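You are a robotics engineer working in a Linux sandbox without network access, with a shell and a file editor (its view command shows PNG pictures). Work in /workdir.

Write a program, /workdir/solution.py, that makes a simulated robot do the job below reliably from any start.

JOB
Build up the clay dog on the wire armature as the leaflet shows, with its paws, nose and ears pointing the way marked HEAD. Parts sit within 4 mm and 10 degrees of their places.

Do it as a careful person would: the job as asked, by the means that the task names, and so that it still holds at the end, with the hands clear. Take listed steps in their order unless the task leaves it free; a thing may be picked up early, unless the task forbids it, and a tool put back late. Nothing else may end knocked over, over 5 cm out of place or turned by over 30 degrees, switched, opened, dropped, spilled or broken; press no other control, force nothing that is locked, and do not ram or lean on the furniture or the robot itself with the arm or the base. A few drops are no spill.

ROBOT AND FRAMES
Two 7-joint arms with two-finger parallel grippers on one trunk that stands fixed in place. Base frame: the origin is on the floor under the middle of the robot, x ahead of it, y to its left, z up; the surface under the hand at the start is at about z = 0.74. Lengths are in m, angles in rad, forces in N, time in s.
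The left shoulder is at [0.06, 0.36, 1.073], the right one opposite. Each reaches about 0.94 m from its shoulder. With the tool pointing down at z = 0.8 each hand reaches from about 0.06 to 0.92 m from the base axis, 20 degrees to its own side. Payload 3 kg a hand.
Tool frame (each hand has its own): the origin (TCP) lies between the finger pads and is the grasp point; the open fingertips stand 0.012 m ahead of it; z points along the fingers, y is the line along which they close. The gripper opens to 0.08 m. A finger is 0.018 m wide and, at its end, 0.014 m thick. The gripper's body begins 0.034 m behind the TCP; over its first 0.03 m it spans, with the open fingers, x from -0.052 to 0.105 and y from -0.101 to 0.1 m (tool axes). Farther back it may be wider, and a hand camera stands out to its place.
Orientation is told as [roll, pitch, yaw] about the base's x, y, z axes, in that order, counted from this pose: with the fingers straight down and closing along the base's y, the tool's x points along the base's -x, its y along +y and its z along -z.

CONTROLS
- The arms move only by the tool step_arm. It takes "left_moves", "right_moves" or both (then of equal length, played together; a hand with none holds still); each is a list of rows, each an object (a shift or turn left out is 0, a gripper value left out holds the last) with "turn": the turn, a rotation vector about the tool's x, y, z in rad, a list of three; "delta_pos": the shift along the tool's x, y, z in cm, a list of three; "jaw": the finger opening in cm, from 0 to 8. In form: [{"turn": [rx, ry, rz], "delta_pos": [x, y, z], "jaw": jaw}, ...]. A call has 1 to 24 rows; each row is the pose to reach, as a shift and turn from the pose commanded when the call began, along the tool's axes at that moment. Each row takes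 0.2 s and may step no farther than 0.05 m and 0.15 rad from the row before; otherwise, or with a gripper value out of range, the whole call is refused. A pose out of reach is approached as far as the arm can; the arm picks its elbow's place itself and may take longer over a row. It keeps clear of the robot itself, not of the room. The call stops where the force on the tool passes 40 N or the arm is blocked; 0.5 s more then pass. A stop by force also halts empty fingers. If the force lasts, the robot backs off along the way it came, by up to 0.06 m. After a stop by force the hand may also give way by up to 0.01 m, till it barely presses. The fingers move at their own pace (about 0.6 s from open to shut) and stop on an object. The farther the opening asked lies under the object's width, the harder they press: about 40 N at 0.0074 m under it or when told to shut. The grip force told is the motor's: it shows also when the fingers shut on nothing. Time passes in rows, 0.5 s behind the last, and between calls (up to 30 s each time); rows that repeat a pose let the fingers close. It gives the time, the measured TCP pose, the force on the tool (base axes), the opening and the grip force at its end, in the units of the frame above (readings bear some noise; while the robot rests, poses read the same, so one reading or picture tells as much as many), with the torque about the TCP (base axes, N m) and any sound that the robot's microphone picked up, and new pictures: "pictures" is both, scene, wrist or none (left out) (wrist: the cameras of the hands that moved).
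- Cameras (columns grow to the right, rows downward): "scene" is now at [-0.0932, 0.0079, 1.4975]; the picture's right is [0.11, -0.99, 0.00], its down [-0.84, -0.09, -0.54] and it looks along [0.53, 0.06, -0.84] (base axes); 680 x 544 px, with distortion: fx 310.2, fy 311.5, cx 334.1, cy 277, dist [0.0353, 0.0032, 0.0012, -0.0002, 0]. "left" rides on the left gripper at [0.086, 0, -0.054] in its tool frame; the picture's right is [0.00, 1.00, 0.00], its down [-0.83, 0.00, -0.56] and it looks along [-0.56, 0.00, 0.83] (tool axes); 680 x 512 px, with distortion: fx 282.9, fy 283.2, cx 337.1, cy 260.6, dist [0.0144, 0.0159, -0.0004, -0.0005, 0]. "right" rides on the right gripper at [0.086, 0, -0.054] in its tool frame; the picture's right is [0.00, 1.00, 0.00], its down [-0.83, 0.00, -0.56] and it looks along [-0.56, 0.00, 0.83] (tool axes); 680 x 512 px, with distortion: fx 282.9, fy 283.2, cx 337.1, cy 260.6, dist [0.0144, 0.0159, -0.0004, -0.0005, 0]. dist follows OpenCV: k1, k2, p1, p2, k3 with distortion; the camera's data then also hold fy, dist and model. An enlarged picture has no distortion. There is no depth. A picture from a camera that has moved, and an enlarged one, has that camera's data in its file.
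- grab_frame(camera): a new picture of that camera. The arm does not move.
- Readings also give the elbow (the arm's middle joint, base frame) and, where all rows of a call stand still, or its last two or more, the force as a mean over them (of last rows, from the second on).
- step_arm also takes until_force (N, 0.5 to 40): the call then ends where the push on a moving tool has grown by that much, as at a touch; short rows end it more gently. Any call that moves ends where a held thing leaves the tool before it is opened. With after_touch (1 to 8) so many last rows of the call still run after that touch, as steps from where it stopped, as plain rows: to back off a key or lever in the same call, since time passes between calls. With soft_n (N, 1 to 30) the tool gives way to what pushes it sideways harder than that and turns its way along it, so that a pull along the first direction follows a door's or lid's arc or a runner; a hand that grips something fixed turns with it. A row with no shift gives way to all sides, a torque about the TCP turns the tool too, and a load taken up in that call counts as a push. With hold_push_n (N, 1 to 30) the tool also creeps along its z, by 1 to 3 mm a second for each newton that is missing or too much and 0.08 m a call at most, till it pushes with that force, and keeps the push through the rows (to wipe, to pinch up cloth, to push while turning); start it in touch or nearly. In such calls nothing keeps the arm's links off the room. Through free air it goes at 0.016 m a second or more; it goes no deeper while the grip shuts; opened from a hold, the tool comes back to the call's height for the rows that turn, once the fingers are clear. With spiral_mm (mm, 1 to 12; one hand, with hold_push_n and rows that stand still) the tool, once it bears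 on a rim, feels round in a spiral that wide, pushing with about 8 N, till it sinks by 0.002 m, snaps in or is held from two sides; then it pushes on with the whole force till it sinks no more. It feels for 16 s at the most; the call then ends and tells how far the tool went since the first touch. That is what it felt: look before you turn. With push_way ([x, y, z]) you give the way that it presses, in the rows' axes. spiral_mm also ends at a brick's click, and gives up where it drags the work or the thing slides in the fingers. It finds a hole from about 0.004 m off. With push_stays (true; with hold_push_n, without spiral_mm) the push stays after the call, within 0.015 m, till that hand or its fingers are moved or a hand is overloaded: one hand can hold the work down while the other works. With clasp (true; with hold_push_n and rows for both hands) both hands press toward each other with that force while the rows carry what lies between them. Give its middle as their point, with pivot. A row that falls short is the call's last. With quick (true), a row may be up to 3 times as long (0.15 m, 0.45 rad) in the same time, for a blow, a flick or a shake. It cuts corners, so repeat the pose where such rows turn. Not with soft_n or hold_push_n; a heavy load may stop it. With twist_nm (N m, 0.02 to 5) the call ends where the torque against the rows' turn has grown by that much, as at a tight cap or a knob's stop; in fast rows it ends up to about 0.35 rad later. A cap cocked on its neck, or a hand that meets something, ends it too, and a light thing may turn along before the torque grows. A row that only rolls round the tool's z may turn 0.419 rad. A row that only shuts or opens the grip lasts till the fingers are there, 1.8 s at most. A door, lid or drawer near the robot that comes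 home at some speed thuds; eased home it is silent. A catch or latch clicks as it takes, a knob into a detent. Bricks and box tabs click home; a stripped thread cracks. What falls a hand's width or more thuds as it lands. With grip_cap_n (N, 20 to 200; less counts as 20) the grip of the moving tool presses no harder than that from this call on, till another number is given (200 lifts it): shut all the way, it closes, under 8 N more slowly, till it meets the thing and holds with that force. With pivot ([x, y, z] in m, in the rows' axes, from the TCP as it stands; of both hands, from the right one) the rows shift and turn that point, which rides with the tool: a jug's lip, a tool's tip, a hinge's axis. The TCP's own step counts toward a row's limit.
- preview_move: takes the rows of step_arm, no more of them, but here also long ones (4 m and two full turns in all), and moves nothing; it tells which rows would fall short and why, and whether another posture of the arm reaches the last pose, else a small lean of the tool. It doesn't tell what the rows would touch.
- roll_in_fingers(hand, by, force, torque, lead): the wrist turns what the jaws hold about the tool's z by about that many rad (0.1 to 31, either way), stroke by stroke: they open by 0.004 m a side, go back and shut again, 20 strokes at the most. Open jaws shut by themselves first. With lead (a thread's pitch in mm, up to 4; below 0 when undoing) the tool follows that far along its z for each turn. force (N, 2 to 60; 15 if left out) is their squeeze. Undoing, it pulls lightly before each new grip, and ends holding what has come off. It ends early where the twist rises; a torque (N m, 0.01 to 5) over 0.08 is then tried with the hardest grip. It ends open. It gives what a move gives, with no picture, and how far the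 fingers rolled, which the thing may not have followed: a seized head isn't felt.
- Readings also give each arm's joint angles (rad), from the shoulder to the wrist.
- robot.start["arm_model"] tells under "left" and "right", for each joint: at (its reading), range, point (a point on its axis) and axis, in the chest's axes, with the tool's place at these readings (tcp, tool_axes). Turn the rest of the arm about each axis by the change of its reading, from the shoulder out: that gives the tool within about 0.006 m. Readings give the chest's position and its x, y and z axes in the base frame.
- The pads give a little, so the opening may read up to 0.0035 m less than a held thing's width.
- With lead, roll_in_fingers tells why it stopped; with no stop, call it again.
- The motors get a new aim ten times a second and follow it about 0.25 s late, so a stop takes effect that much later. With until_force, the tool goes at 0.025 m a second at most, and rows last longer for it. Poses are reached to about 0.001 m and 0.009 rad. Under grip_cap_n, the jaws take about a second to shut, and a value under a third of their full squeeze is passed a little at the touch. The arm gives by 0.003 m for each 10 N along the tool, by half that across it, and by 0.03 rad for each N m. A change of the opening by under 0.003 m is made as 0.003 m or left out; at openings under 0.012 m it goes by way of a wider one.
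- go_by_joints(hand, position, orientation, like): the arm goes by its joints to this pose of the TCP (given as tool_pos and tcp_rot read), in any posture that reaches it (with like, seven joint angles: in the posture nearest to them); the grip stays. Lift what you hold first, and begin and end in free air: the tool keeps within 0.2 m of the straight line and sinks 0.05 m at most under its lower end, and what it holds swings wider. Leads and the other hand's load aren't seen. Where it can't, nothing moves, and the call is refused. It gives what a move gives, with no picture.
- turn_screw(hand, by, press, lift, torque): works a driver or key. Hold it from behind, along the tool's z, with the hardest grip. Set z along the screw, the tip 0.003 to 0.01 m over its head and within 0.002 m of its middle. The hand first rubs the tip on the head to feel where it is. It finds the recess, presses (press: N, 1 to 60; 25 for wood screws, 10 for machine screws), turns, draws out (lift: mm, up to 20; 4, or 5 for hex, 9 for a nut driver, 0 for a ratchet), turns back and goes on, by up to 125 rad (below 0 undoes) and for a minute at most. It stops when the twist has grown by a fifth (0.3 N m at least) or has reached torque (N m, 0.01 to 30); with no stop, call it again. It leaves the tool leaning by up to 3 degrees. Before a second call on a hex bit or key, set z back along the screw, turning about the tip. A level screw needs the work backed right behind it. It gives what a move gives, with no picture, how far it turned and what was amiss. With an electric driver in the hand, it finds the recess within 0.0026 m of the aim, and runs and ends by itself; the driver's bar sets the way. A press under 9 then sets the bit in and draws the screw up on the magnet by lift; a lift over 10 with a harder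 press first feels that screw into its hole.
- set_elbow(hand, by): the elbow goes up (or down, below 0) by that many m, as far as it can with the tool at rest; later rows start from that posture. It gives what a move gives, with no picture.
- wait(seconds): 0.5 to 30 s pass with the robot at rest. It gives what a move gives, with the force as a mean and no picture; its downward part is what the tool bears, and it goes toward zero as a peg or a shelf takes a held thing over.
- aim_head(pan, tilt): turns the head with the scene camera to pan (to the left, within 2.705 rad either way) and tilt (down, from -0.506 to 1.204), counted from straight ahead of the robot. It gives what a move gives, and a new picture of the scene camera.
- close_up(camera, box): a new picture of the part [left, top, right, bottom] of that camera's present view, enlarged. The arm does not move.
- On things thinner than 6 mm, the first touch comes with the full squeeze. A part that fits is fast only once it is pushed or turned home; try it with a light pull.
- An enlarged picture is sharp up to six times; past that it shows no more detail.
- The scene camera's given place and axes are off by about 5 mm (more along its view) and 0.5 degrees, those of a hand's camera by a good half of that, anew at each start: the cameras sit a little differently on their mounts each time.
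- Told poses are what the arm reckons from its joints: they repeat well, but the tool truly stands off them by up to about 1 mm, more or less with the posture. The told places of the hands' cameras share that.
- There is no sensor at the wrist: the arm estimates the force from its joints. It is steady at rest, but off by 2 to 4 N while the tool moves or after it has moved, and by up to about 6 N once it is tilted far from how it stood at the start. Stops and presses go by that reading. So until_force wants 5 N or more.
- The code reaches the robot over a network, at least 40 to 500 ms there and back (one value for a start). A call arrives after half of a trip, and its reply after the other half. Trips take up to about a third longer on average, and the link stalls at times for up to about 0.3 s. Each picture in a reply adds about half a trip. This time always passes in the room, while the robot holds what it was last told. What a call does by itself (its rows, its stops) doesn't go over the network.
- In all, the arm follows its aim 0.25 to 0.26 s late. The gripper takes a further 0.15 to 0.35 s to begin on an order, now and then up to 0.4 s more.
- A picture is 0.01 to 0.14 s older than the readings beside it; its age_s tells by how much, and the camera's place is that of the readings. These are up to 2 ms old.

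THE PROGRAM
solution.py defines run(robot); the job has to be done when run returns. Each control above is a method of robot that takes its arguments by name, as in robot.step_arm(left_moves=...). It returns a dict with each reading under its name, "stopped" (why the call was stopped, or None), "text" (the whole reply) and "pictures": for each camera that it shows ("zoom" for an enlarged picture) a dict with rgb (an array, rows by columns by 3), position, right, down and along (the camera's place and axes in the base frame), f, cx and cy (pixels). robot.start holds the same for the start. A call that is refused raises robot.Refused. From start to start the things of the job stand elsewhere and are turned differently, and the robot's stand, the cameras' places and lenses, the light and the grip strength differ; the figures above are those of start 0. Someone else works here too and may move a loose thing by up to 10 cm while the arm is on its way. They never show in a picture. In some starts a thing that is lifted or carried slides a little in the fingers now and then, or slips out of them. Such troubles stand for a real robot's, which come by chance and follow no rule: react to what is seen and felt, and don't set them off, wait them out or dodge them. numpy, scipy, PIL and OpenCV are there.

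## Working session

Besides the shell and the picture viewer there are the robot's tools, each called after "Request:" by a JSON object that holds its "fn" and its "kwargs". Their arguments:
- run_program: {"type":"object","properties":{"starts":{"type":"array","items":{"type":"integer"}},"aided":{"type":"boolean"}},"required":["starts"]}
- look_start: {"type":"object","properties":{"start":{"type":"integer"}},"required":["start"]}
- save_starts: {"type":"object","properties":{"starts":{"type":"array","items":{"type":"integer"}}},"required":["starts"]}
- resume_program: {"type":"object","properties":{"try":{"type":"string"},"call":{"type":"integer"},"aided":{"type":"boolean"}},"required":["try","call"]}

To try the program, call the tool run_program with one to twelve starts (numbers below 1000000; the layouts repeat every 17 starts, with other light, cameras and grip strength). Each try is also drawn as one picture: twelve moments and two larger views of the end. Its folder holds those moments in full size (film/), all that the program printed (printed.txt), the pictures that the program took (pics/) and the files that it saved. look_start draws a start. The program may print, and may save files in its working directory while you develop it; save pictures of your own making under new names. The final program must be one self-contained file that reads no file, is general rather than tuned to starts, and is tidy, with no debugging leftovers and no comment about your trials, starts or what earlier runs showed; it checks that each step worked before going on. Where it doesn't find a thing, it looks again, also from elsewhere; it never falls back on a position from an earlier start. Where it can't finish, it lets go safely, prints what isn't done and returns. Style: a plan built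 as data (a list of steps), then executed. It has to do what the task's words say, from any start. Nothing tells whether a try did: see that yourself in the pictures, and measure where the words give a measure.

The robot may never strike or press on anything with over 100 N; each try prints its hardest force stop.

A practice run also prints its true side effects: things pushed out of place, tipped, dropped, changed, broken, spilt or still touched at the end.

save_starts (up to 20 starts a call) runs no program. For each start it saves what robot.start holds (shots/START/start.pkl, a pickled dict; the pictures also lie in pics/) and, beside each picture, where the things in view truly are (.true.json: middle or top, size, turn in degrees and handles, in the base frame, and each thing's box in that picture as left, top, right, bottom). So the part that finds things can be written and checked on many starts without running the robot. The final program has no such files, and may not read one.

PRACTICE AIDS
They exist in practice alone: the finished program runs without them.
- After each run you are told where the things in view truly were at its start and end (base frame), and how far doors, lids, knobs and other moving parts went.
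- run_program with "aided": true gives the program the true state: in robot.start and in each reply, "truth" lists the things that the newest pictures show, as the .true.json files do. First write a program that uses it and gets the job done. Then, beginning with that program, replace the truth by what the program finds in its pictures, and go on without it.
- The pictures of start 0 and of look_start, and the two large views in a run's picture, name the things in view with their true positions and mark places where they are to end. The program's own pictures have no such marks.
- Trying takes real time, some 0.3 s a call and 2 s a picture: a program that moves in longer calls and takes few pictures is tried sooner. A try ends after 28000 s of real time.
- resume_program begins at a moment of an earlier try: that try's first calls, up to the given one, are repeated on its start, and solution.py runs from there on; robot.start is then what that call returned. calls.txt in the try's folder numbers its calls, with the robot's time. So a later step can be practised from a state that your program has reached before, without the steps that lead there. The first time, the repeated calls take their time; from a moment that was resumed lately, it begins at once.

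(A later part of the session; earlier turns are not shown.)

```bash
cd /workdir; cat src/a_head.py src/c_shape.py
```

```text
"""Builds the clay dog on its wire armature.

The hand cameras map the table, find the armature and tell each clay part by its outline. For each
step of PLAN a grip is sought that is free both where the part lies and at its seat; if there is
none, the part is first set down in a better way. The other hand's camera then measures how the part
sits in the fingers, the part is lowered onto its wire or peg, and its place is checked in pictures.

Lengths are in metres and angles in radians, unless noted. The armature's frame lies in the middle
of the board's top, with x toward HEAD. A part's frame lies between its holes on its underside, with
the armature's axes once the part is in place.
"""
from collections import namedtuple
from contextlib import contextmanager, suppress
from functools import cached_property, lru_cache, partial
from itertools import product

import cv2
import numpy as np
from scipy import ndimage
from scipy.spatial import ConvexHull, cKDTree
from scipy.spatial.transform import Rotation

# The leaflet. Seats and the top of the wire or peg are in mm in the armature's frame; "on" names the
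# part whose pegs carry this one. A part that "spins" may be put on any way round and turned afterwards.
Step = namedtuple("Step", "part seats peg_top on spins", defaults=[None, False])
PLAN = [
    Step("front paw", [(55, 14.5, 0), (55, -14.5, 0)], 139),
    Step("hind paw", [(-68, 14.5, 0), (-68, -14.5, 0)], 139),
    Step("upper foreleg", [(55, 14.5, 51.8), (55, -14.5, 51.8)], 139),
    Step("thigh", [(-68, 14.5, 54.1), (-68, -14.5, 54.1)], 139),
    Step("rump", [(-68, 0, 104.2)], 139),
    Step("breast", [(55, 0, 100.5)], 139),
    Step("ribcage", [(2, 0, 94.3)], 124),
    Step("back strip", [(-13.8, 0.5, 152.4)], 160, "ribcage"),
    Step("tail", [(-79.6, 0, 151.8)], 165.5, "rump"),
    Step("neck", [(63, 0, 152.3)], 172, "breast"),
    Step("head", [(74, 0, 196.4)], 212, "neck", spins=True),
    Step("ear", [(70.7, 10.5, 225.6), (70.7, -10.5, 225.6)], 234.2, "head", spins=True),
]

# Moves are sought with ever more leeway: the highest cost, the height above its seat from which a part
# may slide down by itself, and how often it may be set down on the table first.
LEEWAYS = [(9, 0.02, 1), (14, 0.02, 3), (28, 0.06, 3)]
# The highest cost of a sure grip, and of one that will do for a move low over the table.
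SURE, RISKIEST = 7, 26

# The workplace.
TABLE, MAT_TOP, BOARD_TOP, TALLEST = 0.740, 0.752, 0.768, 1.05
LEAFLET_WIDTH, LEAFLET_LEAN = 0.42, 0.29
PLINTH = np.array([0.22, 0.08, 0.03])
AREA = np.array([[0.14, -0.62], [0.98, 0.62]])
BOARD = np.array([[0.125, 0.055, 0], [-0.125, 0.055, 0], [-0.125, -0.055, 0], [0.125, -0.055, 0]])
WIRES = np.array([[0.055, 0.0145, 0], [0.055, -0.0145, 0], [-0.068, 0.0145, 0], [-0.068, -0.0145, 0]])
WIRE_TOP = 0.139
POST = np.array([0.002, 0, 0])
POST_BLOCKS = [(0.004, 0.004, 0, 0.091), (0.013, 0.01, 0.091, 0.094), (0.003, 0.003, 0.094, 0.124)]
TRAVEL = 1.19                           # height of the tool for long moves and for most pictures
SIDE_ROOM = 0.72                        # how far to either side the arms may go, as a wall may be near
PARK_AT = np.array([0.36, 0.59, TRAVEL])
SHOW_AT = np.array([0.5, 0.27, 1.17])   # where the left hand shows a part to the right one's camera

# The robot. The hand is a set of boxes in the tool frame: low corner, high corner, and the finger
# (-1 or 1) that the box moves with.
SIDE = {"left": 1, "right": -1}
OTHER = {"left": "right", "right": "left"}
HAND = [
    ((-0.009, 0, -0.008), (0.009, 0.015, 0.012), 1),
    ((-0.009, -0.015, -0.008), (0.009, 0, 0.012), -1),
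    ((-0.0105, 0.003, -0.034), (0.0105, 0.027, -0.008), 1),
    ((-0.0105, -0.027, -0.034), (0.0105, -0.003, -0.008), -1),
    ((-0.021, -0.102, -0.06), (0.021, 0.102, -0.033), 0),
    ((-0.032, -0.104, -0.125), (0.032, 0.104, -0.06), 0),
    ((-0.052, -0.016, -0.078), (-0.03, 0.016, -0.042), 0),
    ((0.068, -0.014, -0.081), (0.106, 0.014, -0.046), 0),
    ((0.02, -0.006, -0.095), (0.08, 0.006, -0.072), 0),
    ((-0.048, -0.088, -0.16), (0.048, 0.088, -0.1), 0),
]
POINTING_DOWN = np.diag([-1.0, 1.0, -1.0])
CAMERA_AT = np.array([0.0865, 0, -0.054])
CAMERA_AXES = np.array([[0, 1, 0], [-0.8271, 0, -0.5622], [-0.5622, 0, 0.8271]]).T
FULL_OPEN = 0.08
GRIP_FORCE = 25
UP = np.array([0.0, 0.0, 1.0])


# ---------------------------------------------------------------------------------------- geometry

def pose(rotation=np.eye(3), position=np.zeros(3)):
    rotation, position = np.asarray(rotation), np.asarray(position)
    result = np.zeros(np.broadcast_shapes(rotation.shape[:-2], position.shape[:-1]) + (4, 4))
    result[..., :3, :3], result[..., :3, 3], result[..., 3, 3] = rotation, position, 1
    return result


def inverse(frame):
    back = np.swapaxes(frame[..., :3, :3], -1, -2)
    return pose(back, -(back @ frame[..., :3, 3:])[..., 0])


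def apply(frame, points):
    if frame.ndim == 2:
        return points @ frame[:3, :3].T + frame[:3, 3]
    return points @ np.swapaxes(frame[:, :3, :3], 1, 2) + frame[:, None, :3, 3]


def turn(vector):
    return Rotation.from_rotvec(vector).as_matrix()


def turn_z(angle):
    return turn(np.multiply.outer(angle, UP))


def turn_vector(rotation):
    return Rotation.from_matrix(rotation).as_rotvec()


def heading(frame):
    return np.arctan2(frame[1, 0] - frame[0, 1], frame[0, 0] + frame[1, 1])


def raised(frame, height):
    return pose(position=np.multiply.outer(height, UP)) @ frame


def unit(vectors):
    return vectors / (np.linalg.norm(vectors, axis=-1, keepdims=True) + 1e-15)


def circle(count):
    angles = 2 * np.pi * np.arange(count) / count
    return np.c_[np.cos(angles), np.sin(angles)]


def sphere(count):
    """Directions spread evenly, the first one straight up."""
    heights, angles = np.linspace(1, -1, count), 2.39996 * np.arange(count)
    return np.c_[np.sqrt(1 - heights ** 2)[:, None] * np.c_[np.cos(angles), np.sin(angles)], heights]


def righting(ways):
    """The least rotations that make these directions point up."""
    axes = unit(np.cross(ways, UP) + [1e-9, 0, 0])
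    return turn(axes * np.arccos(np.clip(ways[..., 2:], -1, 1)))


def grid(*axes):
    return np.stack(np.meshgrid(*axes, indexing="ij"), -1)


def disc(radius):
    steps = np.arange(-int(radius), int(radius) + 1)
    return (np.linalg.norm(grid(steps, steps), axis=2) <= radius).astype(np.uint8)


def thinned(points, spacing):
    """Indices of one point in each cube of that size."""
    return np.unique(np.floor(points / spacing).astype(int) @ [1 << 40, 1 << 20, 1], return_index=True)[1]


def facing(azimuth, tilt=0.0):
    """Tool axes with the camera looking toward the azimuth and the fingers tilted that way."""
    return turn_z(azimuth) @ turn([0, -tilt, 0]) @ POINTING_DOWN


def between(start, goal, step, angle=0.13):
    """Evenly spaced poses on the straight way from start to goal, the goal included."""
    spin, shift = turn_vector(start[:3, :3].T @ goal[:3, :3]), goal[:3, 3] - start[:3, 3]
    count = int(max(np.linalg.norm(shift) / step, np.linalg.norm(spin) / angle)) + 1
    shares = np.arange(1, count + 1)[:, None] / count
    return pose(start[:3, :3] @ turn(shares * spin), start[:3, 3] + shares * shift)


def hand_boxes(opening):
    return np.array([[low, high] + np.array([0, side * opening / 2, 0]) for low, high, side in HAND])


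def hidden(points, eye, tool, opening, margin=0.0015):
    """Which of the points a hand hides from the eye."""
    boxes, local = hand_boxes(opening), apply(inverse(tool), points)
    way = apply(inverse(tool), eye) - local + 1e-12
    first, second = (boxes[:, None, 0] - margin - local) / way, (boxes[:, None, 1] + margin - local) / way
    enter, leave = np.minimum(first, second).max(2), np.maximum(first, second).min(2)
    return ((enter < leave) & (leave > 0) & (leave < 1)).any(0)


class Arm:
    """The kinematics of one arm, for many postures at once."""

    REST = np.array([0, 0, 0, 2.2, 0, 1.0, -0.8])
    WEIGHT = np.array([0.3, 0.1, 1, 0.05, 1, 0.3, 0.1])

    def __init__(self, start, hand):
        model, self.side = start["arm_model"][hand], SIDE[hand]
        chest = pose(np.transpose(start["chest axes"]), start["chest position"])
        self.zero, (self.low, self.high) = np.array(model["at"]), np.transpose(model["range"])
        self.points = apply(chest, np.array(model["point"]))
        self.axes = unit(np.array(model["axis"]) @ chest[:3, :3].T)
        self.cross = np.cross(np.eye(3), self.axes[:, None])
        self.tool = chest @ pose(turn(turn_vector(np.transpose(model["tool_axes"]))), model["tcp"])

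    def forward(self, joints):
        """The tool's poses, and a point on each joint's axis with that axis."""
        angles = (joints - self.zero)[..., None, None]
        turns = np.eye(3) + np.sin(angles) * self.cross + (1 - np.cos(angles)) * (self.cross @ self.cross)
        rotation, shift, points, axes = np.eye(3)[None], np.zeros((len(joints), 3)), [], []
        for joint in range(7):
            points.append(rotation @ self.points[joint] + shift)
            rotation = rotation @ turns[:, joint]
            axes.append(rotation @ self.axes[joint])
            shift = points[-1] - rotation @ self.points[joint]
        return pose(rotation, shift) @ self.tool, np.stack(points, 1), np.stack(axes, 1)

    def strain(self, joints):
        """How awkward postures are (far from rest, near a limit, wrist straight), and the gradient."""
        over = np.maximum(joints - self.high + 0.45, 0) - np.maximum(self.low + 0.45 - joints, 0)
        over[:, 5] -= np.maximum(0.5 - joints[:, 5], 0)
        away = joints - self.REST
        return (self.WEIGHT * away ** 2 + 20 * over ** 2).sum(1), self.WEIGHT * away + 20 * over

    def solve(self, goals, joints, rounds=50, ease=0.25):
        """Postures that reach the goals, sought from the given ones, and their strain (inf: not reached)."""
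        for left in range(rounds, 0, -1):
            tool, points, axes = self.forward(joints)
            spin = turn_vector(goals[:, :3, :3] @ np.swapaxes(tool[:, :3, :3], 1, 2))
            error = np.hstack([goals[:, :3, 3] - tool[:, :3, 3], 0.3 * spin])[..., None]
            rates = np.concatenate([np.cross(axes, tool[:, None, :3, 3] - points), 0.3 * axes], 2)
            jacobian = np.swapaxes(rates, 1, 2)
            wish = -np.clip(self.strain(joints)[1] * ease * (left > 8), -0.15, 0.15)[..., None]
            rest = np.linalg.solve(jacobian @ rates + 2e-4 * np.eye(6), error - jacobian @ wish)
            change = (wish + rates @ rest)[..., 0]
            change *= np.minimum(1, 0.4 / (np.abs(change).max(1, keepdims=True) + 1e-9))
            joints = np.clip(joints + change, self.low + 0.06, self.high - 0.06)
        return joints, np.where(np.linalg.norm(error, axis=(1, 2)) < 1e-3, self.strain(joints)[0], np.inf)

    def best(self, goals):
        """The easiest posture for each goal, and its strain."""
        seeds = self.REST + np.outer([-1.8, 0, 1.8], np.eye(7)[6])
        joints, strain = self.solve(np.repeat(goals, 3, 0), np.tile(seeds, (len(goals), 1)))
        pick = 3 * np.arange(len(goals)) + strain.reshape(-1, 3).argmin(1)
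        return joints[pick], strain[pick]

    def follow(self, joints, way, ease, relief=None):
        """The postures in which the arm ends up after a series of poses, and the worst strain on the way."""
        worst = np.zeros(len(joints))
        for goals in way:
            before, (joints, strain) = joints, self.solve(goals, joints, 24, ease)
            smooth = (np.abs(joints - before).max(1) < 1.5) & ~self.cramped(joints)
            worst = np.where(smooth, np.maximum(worst, strain), np.inf)
            if relief:
                worst[relief.touches(*self.balls(joints))] = np.inf
        return joints, worst

    def balls(self, joints):
        """Centres and radii of balls that enclose the wrist and the forearm, which bulges inward."""
        tool, points, axes = self.forward(joints)
        wrist, flange, up = points[:, 5], points[:, 6], -tool[:, :3, 2]
        back, inward = self.side * axes[:, 4], -self.side * axes[:, 5]
        centres = [flange + 0.05 * up, flange + 0.12 * up, wrist, wrist + 0.075 * inward,
                   wrist + 0.08 * (back + inward), wrist + 0.16 * back + 0.05 * inward, wrist + 0.24 * back,
                   wrist + 0.32 * back]
        return np.stack(centres, 1), np.array([0.06, 0.06, 0.07, 0.075, 0.07, 0.08, 0.085, 0.085])

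    def bulk(self, joints):
        """Those balls, and more that enclose the hand."""
        (centres, radii), tool = self.balls(joints), self.forward(joints)[0]
        hand = apply(tool, np.array([[0, -0.05, -0.08], [0, 0.05, -0.08], [0.06, 0, -0.06], [0, 0, -0.02]]))
        return np.hstack([centres, hand]), np.r_[radii, [0.07] * 4]

    @cached_property
    def parked(self):
        return self.best(pose(facing(0), [PARK_AT * [1, self.side, 1]]))[0][0]

    def overreach(self, joints):
        """By how much postures take up more room to the side than is allowed."""
        centres, radii = self.bulk(joints)
        return (np.abs(centres[..., 1]) + radii - SIDE_ROOM).max(1).clip(0)

    def cramped(self, joints):
        """Whether postures bring the arm too far out, near a pedestal or near the other, parked arm."""
        (centres, radii), (parked, sizes) = self.bulk(joints), self.bulk(self.parked[None])
        pedestal = self.points[0] + np.outer([-0.24, -0.12, 0, 0.12], UP)
        others = np.vstack([pedestal[:3], np.vstack([pedestal, parked[0]]) * [1, -1, 1]])
        sizes = np.r_[[0.085] * 3, [0.12] * 4, sizes + 0.02]
        near = np.linalg.norm(centres[:, :, None] - others, axis=3) < radii[:, None] + sizes
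        return near.any((1, 2)) | (self.overreach(joints) > 0)

    def above(self, goals):
        """Poses at travel height over the goals, drawn in or out to where the arm reaches well."""
        tops = raised(goals, TRAVEL - goals[:, 2, 3] + 0.1 * np.maximum(goals[:, 2, 2] + 0.47, 0))
        out = tops[:, :2, 3] - 0.2 * tops[:, :2, 2] - self.points[0, :2]
        radius = np.linalg.norm(out, axis=1, keepdims=True)
        tops[:, :2, 3] += out * (np.clip(radius, 0.36, 0.64) / radius - 1)
        return tops


# ------------------------------------------------------------------------------------------ shapes

# The parts, each a stack of convex slices along an axis, with pegs (x, y, bottom, top, radius in mm,
# and sides). A row holds a slice's level and how far it reaches in 24 directions, in 0.1 mm.
MODELS = {}


def loft(levels, reach, axis="z"):
    """The corners of each slice, and the normals of the faces below, between and above the slices."""
    count = reach.shape[1]
    ways = circle(count)
    lines = np.linalg.inv(np.stack([ways, np.roll(ways, -1, 0)], 1))
    flat = (lines @ np.stack([reach, np.roll(reach, -1, 1)], -1)[..., None])[..., 0]
    corners = np.dstack([flat, np.tile(levels[:, None], count)])
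    slopes = -np.diff(reach, axis=0) / np.diff(levels)[:, None]
    walls = unit(np.dstack([np.tile(ways, (len(slopes), 1, 1)), slopes]))
    normals = np.concatenate([np.tile(-UP, (1, count, 1)), walls, np.tile(UP, (1, count, 1))])
    order = [2, 0, 1] if axis == "x" else [0, 1, 2]
    return corners[..., order], normals[..., order]


class Shape:
    """The mesh of a part, with points on its skin and its centre of mass."""

    def __init__(self, name):
        axis, pegs, table = MODELS[name]
        rows = np.array(table.split(), float).reshape(-1, 25) / 1e4
        lofts = [loft(rows[:, 0], rows[:, 1:], axis)]
        for x, y, bottom, top, radius, sides in pegs:
            reach = np.tile(radius + circle(sides) @ [x, y], (2, 1))
            lofts.append(loft(np.array([bottom, top]) / 1e3, reach / 1e3))
        self.name, self.bands = name, []
        edges, faces, quads, quad_normals, first = [], [], [], [], 0
        for corners, normals in lofts:
            index = first + np.arange(corners.size // 3).reshape(corners.shape[:2])
            first += index.size
            self.bands += [index[level:level + 2].ravel() for level in range(len(index) - 1)]
            edges += [np.dstack([index[:-1], index[1:]]), np.dstack([np.roll(index, 1, 1), index])]
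            faces += [np.dstack([normals[1:-1], np.roll(normals[1:-1], -1, 1)]),
                      np.dstack([normals[:-1], normals[1:]])]
            rings = np.pad(corners, ((1, 1), (0, 0), (0, 0)), "edge")
            rings[[0, -1]] = rings[[0, -1]].mean(1, keepdims=True)
            before = np.roll(rings, 1, 1)
            quads.append(np.stack([before[:-1], rings[:-1], rings[1:], before[1:]], 2).reshape(-1, 4, 3))
            quad_normals.append(normals.reshape(-1, 3))
        self.vertices = np.vstack([corners.reshape(-1, 3) for corners, _ in lofts])
        self.edges = np.vstack([pairs.reshape(-1, 2) for pairs in edges])
        self.faces = np.vstack([pairs.reshape(-1, 2, 3) for pairs in faces])
        quads = np.vstack(quads)
        u, v = grid(np.linspace(0, 1, 40), np.linspace(0, 1, 16)).reshape(-1, 2).T
        skin = (np.c_[(1 - u) * (1 - v), u * (1 - v), u * v, (1 - u) * v] @ quads).reshape(-1, 3)
        kept = thinned(skin, 0.0015)
        self.skin, self.normals = skin[kept], np.vstack(quad_normals)[kept // len(u)]
        triangles = np.vstack([quads[:, :3], quads[:, [0, 2, 3]]])
        volumes = np.linalg.det(triangles) / 6
        self.volume, self.centre = volumes.sum(), volumes @ triangles.sum(1) / 4 / volumes.sum()
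        self.radius = np.linalg.norm(self.vertices - self.centre, axis=1).max()
        self.hull = self.vertices[ConvexHull(self.vertices).vertices] - self.centre
        ways = grid(*[np.arange(-15, 16, dtype=np.float32)] * 3)
        self.tips = self.hull[np.stack([(sheet @ self.hull.T).argmax(-1) for sheet in ways])]

    def farthest(self, ways):
        """The points that lie farthest out in these directions, counted from the centre."""
        index = (15 * ways + 15.5).astype(np.int8)
        return self.tips[index[..., 0], index[..., 1], index[..., 2]]

    @cached_property
    def rests(self):
        """The rotations in which the part rests on a table, each with the tilt that makes it fall."""
        ups = np.vstack([-ConvexHull(self.hull).equations[:, :3], sphere(1500)])
        heights = -(ups @ self.hull.T).min(1)
        lower = [(ups[heights < height - 1e-5] @ up).max(initial=0) for up, height in zip(ups, heights)]
        firmness = np.arccos(np.minimum(lower, 1)) / 2
        firm = np.flatnonzero(firmness > 0.165)
        return [(righting(ups[index]), firmness[index]) for index in firm[thinned(ups[firm] + 0.1, 0.2)]]

    def resting(self, rotation, spot):
        """The pose with that rotation in which the part lies on the spot."""
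        return pose(rotation, spot - (self.hull @ rotation[2]).min() * UP - rotation @ self.centre)

    def outline(self, picture, frame, spacing=0.0012):
        """Points along the outline in a picture: their places, their pixels and the outward normals."""
        sight = apply(inverse(frame), picture.eye) - self.vertices[self.edges[:, 0]]
        sides = (self.faces @ sight[..., None])[..., 0]
        rim = np.flatnonzero(sides.prod(1) < 0)
        corners, depth = picture.project(apply(frame, self.vertices))
        scale = picture.focal / depth.mean()
        runs = corners[self.edges[rim, 1]] - corners[self.edges[rim, 0]]
        lengths = np.r_[0, np.cumsum(np.linalg.norm(runs, axis=1))] / scale
        spots = np.arange(spacing / 2, lengths[-1], spacing)
        which, share = np.divmod(np.interp(spots, lengths, np.arange(len(lengths))), 1)
        edge, runs = rim[which.astype(int)], unit(runs[which.astype(int)])
        start, end = self.vertices[self.edges[edge].T]
        points = apply(frame, start + share[:, None] * (end - start))
        pixels, normals = picture.project(points)[0], runs[:, ::-1] * [1, -1]
        outward = unit((np.abs(sides[edge, ::-1, None]) * self.faces[edge]).sum(1)) @ frame[:3, :3].T
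        normals *= np.sign(((picture.project(points + 1e-4 * outward)[0] - pixels) * normals).sum(1))[:, None]
        zoom = 1 / (0.00025 * scale)
        origin = corners.min(0) - 6 / zoom
        canvas = np.zeros(((corners.max(0) - origin) * zoom + 7).astype(int)[::-1], np.uint8)
        self.draw(canvas, (corners - origin) * zoom)
        column, row = np.round((pixels - origin) * zoom + 2 * normals).astype(int).T
        outer = canvas[row, column] == 0
        return points[outer], pixels[outer], normals[outer]

    def draw(self, canvas, corners):
        corners = np.round(np.clip(corners, -1e4, 1e4) * 16).astype(np.int32)
        for band in self.bands:
            cv2.fillConvexPoly(canvas, cv2.convexHull(corners[band]), 1, shift=4)


class Part:
    """A clay part and where it is."""

    def __init__(self, shape, frame, match=1.0):
        self.shape, self.frame, self.match = shape, frame, match
        self.centre, self.skin = apply(frame, shape.centre), apply(frame, shape.skin)
```

```bash
cd /workdir; cat src/d_picture.py src/e_armature.py src/e_fit.py
```

```text
# ---------------------------------------------------------------------------------------- pictures

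class Camera:
    """A hand camera: its lens, the error of its mount and the colour in which it shows the table."""

    def __init__(self, shot):
        self.focal, self.centre = shot["f"], np.array([shot["cx"], shot["cy"]])
        self.size = np.array(shot["rgb"].shape[1::-1])
        self.mount = np.zeros(6)
        self.table_colour = self.redness = None

    def box(self, target, radius, fingers):
        """The part of the view around a ball that is given in the tool frame."""
        local = (target - CAMERA_AT) @ CAMERA_AXES
        middle = self.centre + self.focal * local[:2] / local[2]
        room = np.array([self.size[0], self.size[1] if fingers else self.centre[1] + 0.24 * self.focal])
        half = np.clip(radius * self.focal * np.linalg.norm(local) / local[2] ** 2, 43, room[1] / 2)
        span = np.minimum(2 * half * self.size / self.size[1], room)
        corner = np.clip(middle - span / 2, 0, room - span)
        return [int(value) for value in (*corner, *(corner + span))]

    def learn_colour(self, pictures):
        pixels = np.vstack([cv2.blur(picture.rgb, (5, 5))[::8, ::8].reshape(-1, 3) for picture in pictures])
        green = pixels[:, 1] / (pixels[:, 0] + 1.0 * pixels[:, 2] + 5)
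        self.table_colour = np.median(pixels[green > np.percentile(green, 75)], 0)
        self.redness = float(self.table_colour[0] / self.table_colour[2])


class Picture:
    """An enlarged picture. "screen" is the pose and opening of a hand that may hide things in it."""

    def __init__(self, shot, camera, screen=None):
        self.rgb, self.camera, self.screen = shot["rgb"], camera, screen
        axes = np.stack([shot["right"], shot["down"], shot["along"]], 1)
        self.told = pose(turn(turn_vector(axes)), shot["position"])
        self.focal, self.centre = shot["f"], np.array([shot["cx"], shot["cy"]]) - 0.5
        self.size = np.array(self.rgb.shape[1::-1])
        self.holder, self.blind = np.eye(4), np.zeros(self.rgb.shape[:2], bool)
        self.place()

    def place(self, shift=np.zeros(3)):
        mount = self.camera.mount
        self.frame = pose(position=shift) @ self.told @ pose(turn(mount[:3]), mount[3:])
        self.eye, self.shift = self.frame[:3, 3], shift

    @cached_property
    def clay(self):
        """Above zero on clay, brass and wood, below it on all else. Red is guessed where it is burnt out."""
        red, green, blue = cv2.split(self.rgb.astype(np.float32))
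        table = self.camera.table_colour
        guess = green * np.float32(1.55 * table[0] / table[1]) + 70 * (green > 245)
        red = np.where(red > 245, np.maximum(red, guess), red).astype(np.float32)
        return cv2.GaussianBlur(red - 1.8 * self.camera.redness * blue, (0, 0), 0.8).round().astype(np.int16)

    @cached_property
    def ground(self):
        """1 on the table, 2 on a mat, else 0."""
        colours = cv2.blur(self.rgb, (5, 5))
        red, green, blue = cv2.split(colours / np.float32(self.camera.table_colour))
        grey = (red + blue) / (2 * green + 0.01)
        mat = (grey < 1.3) & (blue > 0.93 * red) & (green < 1.7)
        plain = (blue > 0.8 * red) & (green > 0.25) & (colours[..., 1] < 245)
        return np.where(grey < 1.12, 1, 2 * mat).astype(np.uint8) * plain

    @cached_property
    def gap(self):
        """The distance in pixels to the rim of what may be clay, below zero within it."""
        mask = ((self.clay > 2) | self.blind).astype(np.uint8)
        outside, inside = (cv2.distanceTransform(side, cv2.DIST_L2, 3) for side in (1 - mask, mask))
        return (outside - inside).clip(-1000, 1000).astype(np.float16)

    def silhouette(self, points):
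        """The pixels that a convex thing with these points covers."""
        (pixels, depth), mask = self.project(points), np.zeros(self.blind.shape, np.uint8)
        if (depth > 0.03).sum() > 2:
            cv2.fillConvexPoly(mask, cv2.convexHull(pixels[depth > 0.03].astype(np.int32)), 1)
        return mask > 0

    def project(self, points):
        local = (points - self.eye) @ self.frame[:3, :3]
        depth = np.maximum(local[..., 2], 0.01)
        return self.centre + self.focal * local[..., :2] / depth[..., None], depth

    def shows(self, pixels, border=4):
        return ((pixels > border) & (pixels < self.size - 1 - border)).all(-1)

    def sample(self, image, pixels):
        pixels = pixels.astype(np.float32)
        return cv2.remap(image, pixels[..., 0], pixels[..., 1], cv2.INTER_LINEAR, None, cv2.BORDER_REPLICATE)

    def nearest(self, image, pixels):
        index = np.clip(pixels + 0.5, 0, self.size - 1).astype(np.int32)
        return image[index[..., 1], index[..., 0]]

    def sight_planes(self, pixels, normals):
        """Normals, in the camera's axes, of the planes of sight through lines in the picture."""
        return unit(np.c_[normals, -(normals * (pixels - self.centre)).sum(1) / self.focal])


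# ---------------------------------------------------------------------------------------- armature

def peaks(scores):
    """For each row the place of its top, to a fraction of a column, and its height (0: at an end)."""
    rows, top = np.arange(len(scores)), np.clip(scores.argmax(1), 1, scores.shape[1] - 2)
    before, height, after = scores[rows, top - 1], scores[rows, top], scores[rows, top + 1]
    shift = np.clip(0.5 * (before - after) / np.minimum(before - 2 * height + after, -1e-6), -1, 1)
    return top + shift, height * (height >= np.maximum(before, after))


def share_of_views(pictures, points, test):
    """For each point the share of the pictures showing it in which test(picture) holds there."""
    passed, shown = np.zeros((2,) + points.shape[:-1])
    for picture in pictures:
        pixels = picture.project(points)[0]
        visible = picture.shows(pixels)
        shown += visible
        passed += visible & picture.nearest(test(picture), pixels)
    return passed / np.maximum(shown, 2)


def find_board(pictures):
    """The rough pose of the board, or None."""
    cells = grid(*map(np.arange, *AREA, [0.004] * 2), [BOARD_TOP])[:, :, 0]
    wood = share_of_views(pictures, cells, lambda picture: picture.clay > 2)
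    best, board = 0.45, None
    for angle in np.radians(np.arange(0, 180, 3)):
        beyond = (np.abs(grid(*[np.arange(-42, 43) * 0.004] * 2) @ turn_z(angle)[:2, :2]) - BOARD[0, :2]).max(2)
        inside, around = beyond < 0, (beyond > 0) & (beyond < 0.015)
        score = cv2.filter2D(wood, -1, inside / inside.sum() - 0.5 * around / around.sum())
        if score.max() > best:
            best, board = score.max(), pose(turn_z(angle), cells[np.unravel_index(score.argmax(), score.shape)])
    return board


def armature_lines(picture, frame, reach, with_wires):
    """Points on the board's far edges and on the wires, with the planes of sight where they are seen."""
    offsets = np.arange(-reach - 0.003, reach + 0.0031, 0.0002)
    eye, found = apply(inverse(frame), picture.eye), [np.zeros((0, 6))]
    lines = [(end, start, False) for start, end in zip(BOARD, np.roll(BOARD, -1, 0))
             if np.cross(end - start, eye - start)[2] > 0]
    lines += [(foot, foot + WIRE_TOP * UP, True) for foot in WIRES if with_wires]
    for start, end, is_wire in lines:
        points = np.linspace(start, end, 36)[1:-1]
        pixels, depth = picture.project(apply(frame, points))
        normals = unit(np.gradient(pixels, axis=0))[:, ::-1] * [1, -1]
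        steps = normals * (picture.focal / depth)[:, None]
        spots = pixels[:, None] + offsets[:, None] * steps[:, None]
        usable = picture.shows(spots).all(1)
        if not usable.any():
            continue
        if is_wire:
            light = ndimage.gaussian_filter1d(picture.sample(picture.rgb, spots).max(2) + 0.0, 2.5)
            beside = np.minimum(light[:, :-30], light[:, 30:])
            scores = ndimage.uniform_filter1d((beside - light[:, 15:-15]) / (beside + 10), 11)
            for other, width in [(foot, 0.006) for foot in WIRES if (foot != start).any()] + [(POST, 0.018)]:
                usable &= np.abs((points - eye) @ unit(np.cross(other - eye, UP))) > width
        else:
            scores = -ndimage.gaussian_filter1d(picture.sample(picture.rgb, spots)[..., 0] / 6, 3, order=1)[:, 15:-15]
        column, strength = peaks(scores)
        seen = pixels + (0.0002 * column - reach)[:, None] * steps
        found.append(np.hstack([points, picture.sight_planes(seen, normals)])[usable & (strength > 0.3)])
    return np.hsplit(np.vstack(found), 2)


def fit_armature(pictures, frame, reaches=(0.012, 0.007, 0.004, 0.002, 0.002)):
    """Fits the armature's pose and the cameras' mounts. Gives the pose and the count of points that agree."""
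    cameras = list(dict.fromkeys(picture.camera for picture in pictures))
    state = np.concatenate([np.zeros(3)] + [camera.mount for camera in cameras] + [np.zeros(3)] * len(pictures))
    spread = np.r_[[1] * 3, np.tile(np.repeat([0.005, 0.003], 3), len(cameras)), [0.0005] * 3 * len(pictures)]
    mounts, shifts = state[3:3 + 6 * len(cameras)].reshape(-1, 6), state[3 + 6 * len(cameras):].reshape(-1, 3)
    for reach in reaches:
        lines = [armature_lines(picture, frame, reach, reach < 0.005) for picture in pictures]
        for softness in (reach / 2, reach / 5, reach / 8):
            hessian, gradient, agreeing = np.diag(spread ** -2.0), state / spread ** 2, 0
            for index, (picture, (points, planes)) in enumerate(zip(pictures, lines)):
                points, normals = apply(frame, points), planes @ picture.frame[:3, :3].T
                local = apply(inverse(picture.frame), points)
                errors, rates = (local * planes).sum(1), np.zeros((len(points), len(state)))
                mount, shift = 3 + 6 * cameras.index(picture.camera), 3 + mounts.size + 3 * index
                rates[:, :3] = np.c_[normals[:, :2], np.cross(points - frame[:3, 3], normals)[:, 2]]
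                rates[:, mount:mount + 6] = -np.c_[np.cross(local, planes), planes]
                rates[:, shift:shift + 3] = -normals
                weighted = rates.T / (1 + (errors / softness) ** 2) / 0.0004 ** 2
                hessian, gradient = hessian + weighted @ rates, gradient + weighted @ errors
                agreeing += (np.abs(errors) < 0.0005).sum()
            state -= np.linalg.solve(hessian, gradient)
            frame = pose(turn_z(state[2]) @ frame[:3, :3], frame[:3, 3] + [*state[:2], 0])
            state[:3] = 0
            for picture, shift in zip(pictures, shifts):
                picture.camera.mount = mounts[cameras.index(picture.camera)].copy()
                picture.place(shift)
    return frame, agreeing


def find_armature(pictures):
    """The armature's pose, or None. The hind wires stand farther from the middle than the front ones."""
    board = find_board(pictures)
    if board is None:
        return None
    board = fit_armature(pictures, board, (0.012, 0.007))[0]
    ways = [board, board @ pose(turn_z(np.pi))]
    wires = [sum((armature_lines(picture, way, 0.003, True)[0][:, 2] > 0).sum() for picture in pictures)
             for way in ways]
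    return fit_armature(pictures, ways[int(np.argmax(wires))], (0.004, 0.002, 0.002))[0]


# ------------------------------------------------------------------------------------ finding parts

def in_sight(picture, points, pixels):
    visible = picture.shows(pixels, 6) & ~picture.nearest(picture.blind, pixels)
    return visible & ~hidden(points, picture.eye, *picture.screen) if picture.screen else visible


def is_there(part, picture):
    """Whether nearly all that should be in sight of a part looks like clay."""
    points = apply(part.frame, part.shape.skin - 0.002 * part.shape.normals)
    pixels = picture.project(points)[0]
    clay = picture.nearest(picture.clay, pixels[in_sight(picture, points, pixels)])
    return (clay < 0).sum() < 0.15 * len(clay) + 20


def outline_edges(shape, picture, frame, reach, on_clay):
    """The outline points for which an edge is found, the planes of sight through those edges, and
    the counts of points in sight and of points where there is plainly no clay.

    An edge is where the clay's colour ends or, with on_clay, any step in colour."""
    points, pixels, normals = shape.outline(picture, frame)
    visible = in_sight(picture, points, pixels)
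    if not visible.any():
        return np.zeros((0, 3)), np.zeros((0, 3)), 0, 0
    points, pixels, normals = points[visible], pixels[visible], normals[visible]
    scale = picture.focal / picture.project(points)[1].mean()
    steps = np.arange(-int(reach * scale) - 6, int(reach * scale) + 7)
    spots, along = pixels[:, None] + steps[:, None] * normals[:, None], normals[:, None, ::-1] * [1.2, -1.2]
    colours = sum(picture.sample(picture.rgb, spots + side * along) / 3 for side in (-1, 0, 1))
    slopes = ndimage.gaussian_filter1d(colours, 1.4, axis=1, order=1)[:, 4:-4]
    clay = picture.sample(picture.clay, spots)
    drops = slopes @ [-1, 0, 1.2 * picture.camera.redness] * (clay[:, 8:] < 0.3 * clay[:, :-8])
    if on_clay:
        drops = np.maximum(drops, 0.4 * np.linalg.norm(slopes, axis=2))
    column, strength = peaks(drops * (clay[:, :-8] > 2) * np.exp(-(steps[4:-4] / steps[-1]) ** 2))
    edges = pixels + (column + steps[4])[:, None] * normals
    planes = picture.sight_planes(edges, normals) @ picture.frame[:3, :3].T
    empty = picture.nearest(picture.clay, pixels - 0.0012 * scale * normals) < 0
    return points[strength > 1.5], planes[strength > 1.5], len(points), empty.sum()


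def fit_part(shape, pictures, frame, reaches=(0.005, 0.003, 0.002, 0.001, 0.001),
             spread=(0.3, 0.3, 0.3, 0.01, 0.01, 0.01), on_clay=False):
    """Fits a part's outline to the pictures. The frame is given in the pictures' holder.

    The state holds the part's turn and shift, a shift of all pictures and one of each picture."""
    spread = np.r_[spread, [0.0007] * 3, [0.0004] * 3 * len(pictures)]
    state, centred = np.zeros(len(spread)), frame @ pose(position=shape.centre)
    back = pose(position=-shape.centre)
    for reach in reaches:
        hessian, gradient, agreeing, count = np.diag(spread ** -2.0), state / spread ** 2, 0, 0
        for index, picture in enumerate(pictures):
            own = slice(9 + 3 * index, 12 + 3 * index)
            holder = pose(position=-state[6:9] - state[own]) @ picture.holder
            middle = holder @ centred @ pose(turn(state[:3]), state[3:6])
            points, planes, seen, empty = outline_edges(shape, picture, middle @ back, reach, on_clay)
            errors, local = ((points - picture.eye) * planes).sum(1), planes @ middle[:3, :3]
            rates = np.zeros((len(errors), len(state)))
            rates[:, :9] = np.c_[np.cross(apply(inverse(middle), points), local), local, -planes]
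            rates[:, own] = -planes
            weighted = rates.T / (1 + (3 * errors / reach) ** 2) / 0.0005 ** 2
            hessian, gradient = hessian + weighted @ rates, gradient + weighted @ errors
            agreeing, count = agreeing + np.exp(-(errors / 0.0006) ** 2).sum() - empty, count + seen
        state -= np.linalg.solve(hessian, gradient)
    return Part(shape, centred @ pose(turn(state[:3]), state[3:6]) @ back, agreeing / max(count, 20))


def best_fit(shape, pictures, frames, **options):
    return max((fit_part(shape, pictures, frame, **options) for frame in frames), key=lambda part: part.match)


def spun(shape, frame):
    """A pose turned to all sides about the part's own axis, for some parts look much alike from two sides."""
    about = pose(position=shape.centre)
    return frame @ about @ pose(turn_z(np.arange(8) * np.pi / 4)) @ inverse(about)


def fit_held(shape, pictures, grip, frames):
    """Fits a held part in the tool's frame, beginning with these poses. It may have swung between the pads."""
    fits = [fit_part(shape, pictures, frame) for frame in frames]
    if max(fit.match for fit in fits) < 0.7:
        pivots = pose(turn(np.outer([0, -0.3, 0.3, -0.7, 0.7], [0, 1, 0]))) @ inverse(grip)
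        fits += [fit_part(shape, pictures, frame, reaches=(0.012, 0.012, 0.008, 0.005, 0.003, 0.002, 0.001))
                 for frame in pivots]
    return max(fits, key=lambda fit: fit.match - 0.06 * np.linalg.norm(turn_vector((grip @ fit.frame)[:3, :3])))


def rough_fits(shape, pictures, seed, ground):
    """Tries a part in all orientations at a spot. Gives the best few poses, each with its misfit."""
    rotations = (turn_z(np.arange(14) * np.pi / 7)[:, None] @ righting(sphere(56))).reshape(-1, 3, 3)
    centres = np.tile(seed, (len(rotations), 1))
    centres[:, 2] = ground.at(seed) - (shape.farthest(-rotations[:, 2]) * rotations[:, 2]).sum(1)
    ways = np.vstack([circle(12) @ righting(unit(picture.eye - seed))[:2] for picture in pictures])
    for softness, keep in [(0.01, 784), (0.006, 150), (0.004, 60), (0.002, 40), (0.0015, 25), (0.0025, 25)]:
        arms = shape.farthest(ways @ rotations) @ np.swapaxes(rotations, 1, 2)
        errors = []
        for picture, points in zip(pictures, np.split(centres[:, None] + arms, len(pictures), 1)):
            pixels, depth = picture.project(points)
            errors.append(picture.nearest(picture.gap, pixels) * depth / picture.focal)
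        errors = np.hstack(errors)
        misfit = (np.minimum(np.abs(errors), 2 * softness) + np.clip(errors, 0, 4 * softness)).mean(1)
        kept = np.argsort(misfit)[:keep]
        rates = np.dstack([np.cross(arms[kept], ways), np.tile(ways, (len(kept), 1, 1))])
        weighted = np.swapaxes(rates, 1, 2) / (1 + (errors[kept, None] / softness) ** 2)
        damping = np.diag([3e-4] * 3 + [1] * 3)
        change = -np.linalg.solve(weighted @ rates + damping, weighted @ errors[kept, :, None])[..., 0]
        rotations, centres = turn(change[:, :3]) @ rotations[kept], centres[kept] + change[:, 3:]
    fits = []
    for rotation, centre, value in zip(rotations, centres, misfit[kept]):
        if all(np.sum(rotation * frame[:3, :3]) < 2.8 for _, _, frame in fits):
            fits.append((value, shape, pose(rotation, centre - rotation @ shape.centre)))
    return fits[:5]


def best_views(pictures, points, count=7):
    """The pictures that show the points best, from directions far apart."""
    middle, chosen = points.mean(0), []
    options = [(picture, unit(picture.eye - middle)) for picture in pictures
               if picture.shows(picture.project(points)[0]).mean() > 0.97
               and picture.nearest(picture.blind, picture.project(points)[0]).mean() < 0.3]
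    while options and len(chosen) < count:
        merits = [picture.focal / picture.project(middle)[1]
                  * min([np.linalg.norm(way - other) for _, other in chosen] + [0.7]) for picture, way in options]
        chosen.append(options.pop(int(np.argmax(merits))))
    return [picture for picture, _ in chosen]


def recognise(lump, pictures, shapes, ground):
    """The part that best explains a lump of cubes, or a piece of it; None if no part does."""
    volume, views, best = len(lump) * 0.003 ** 3, best_views(pictures, lump), None
    shapes = [shape for shape in shapes if shape.volume < 1.1 * volume]
    if len(views) < 2 or not shapes:
        return None
    pieces = [lump[np.linalg.norm(lump - spot, axis=1) < 0.03].mean(0) for spot in lump[thinned(lump, 0.03)]]
    for seeds in ([lump.mean(0)], np.array(pieces)[thinned(np.array(pieces) * [1, 1, 0], 0.015)]):
        fits = [fit for seed in seeds for shape in shapes for fit in rough_fits(shape, views, seed, ground)]
        fits.sort(key=lambda fit: fit[0])
        for rank, (misfit, shape, frame) in enumerate(fits):
            if rank < 5 or misfit < 1.4 * fits[0][0] and all(shape is not fit[1] for fit in fits[:rank]):
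                part = fit_part(shape, views, frame)
                if best is None or part.match > best.match:
                    best = part
        if best.match > 0.55:
            break
    return best if best.match > 0.4 else None


def lumps(cubes):
    """Groups of cubes that touch, the largest last."""
    if not len(cubes):
        return []
    index = tuple(np.round((cubes - cubes.min(0)) / 0.003).astype(int).T)
    filled = np.zeros(np.max(index, 1) + 1, bool)
    filled[index] = True
    labels = ndimage.label(filled)[0][index]
    return sorted((cubes[labels == label] for label in np.unique(labels)), key=len)


def apart_from(part, cubes):
    """The cubes that are neither in a part nor close beside, over or under it."""
    return cubes[cKDTree(part.skin[:, :2]).query(cubes[:, :2], distance_upper_bound=0.005)[0] > 0.005]
```

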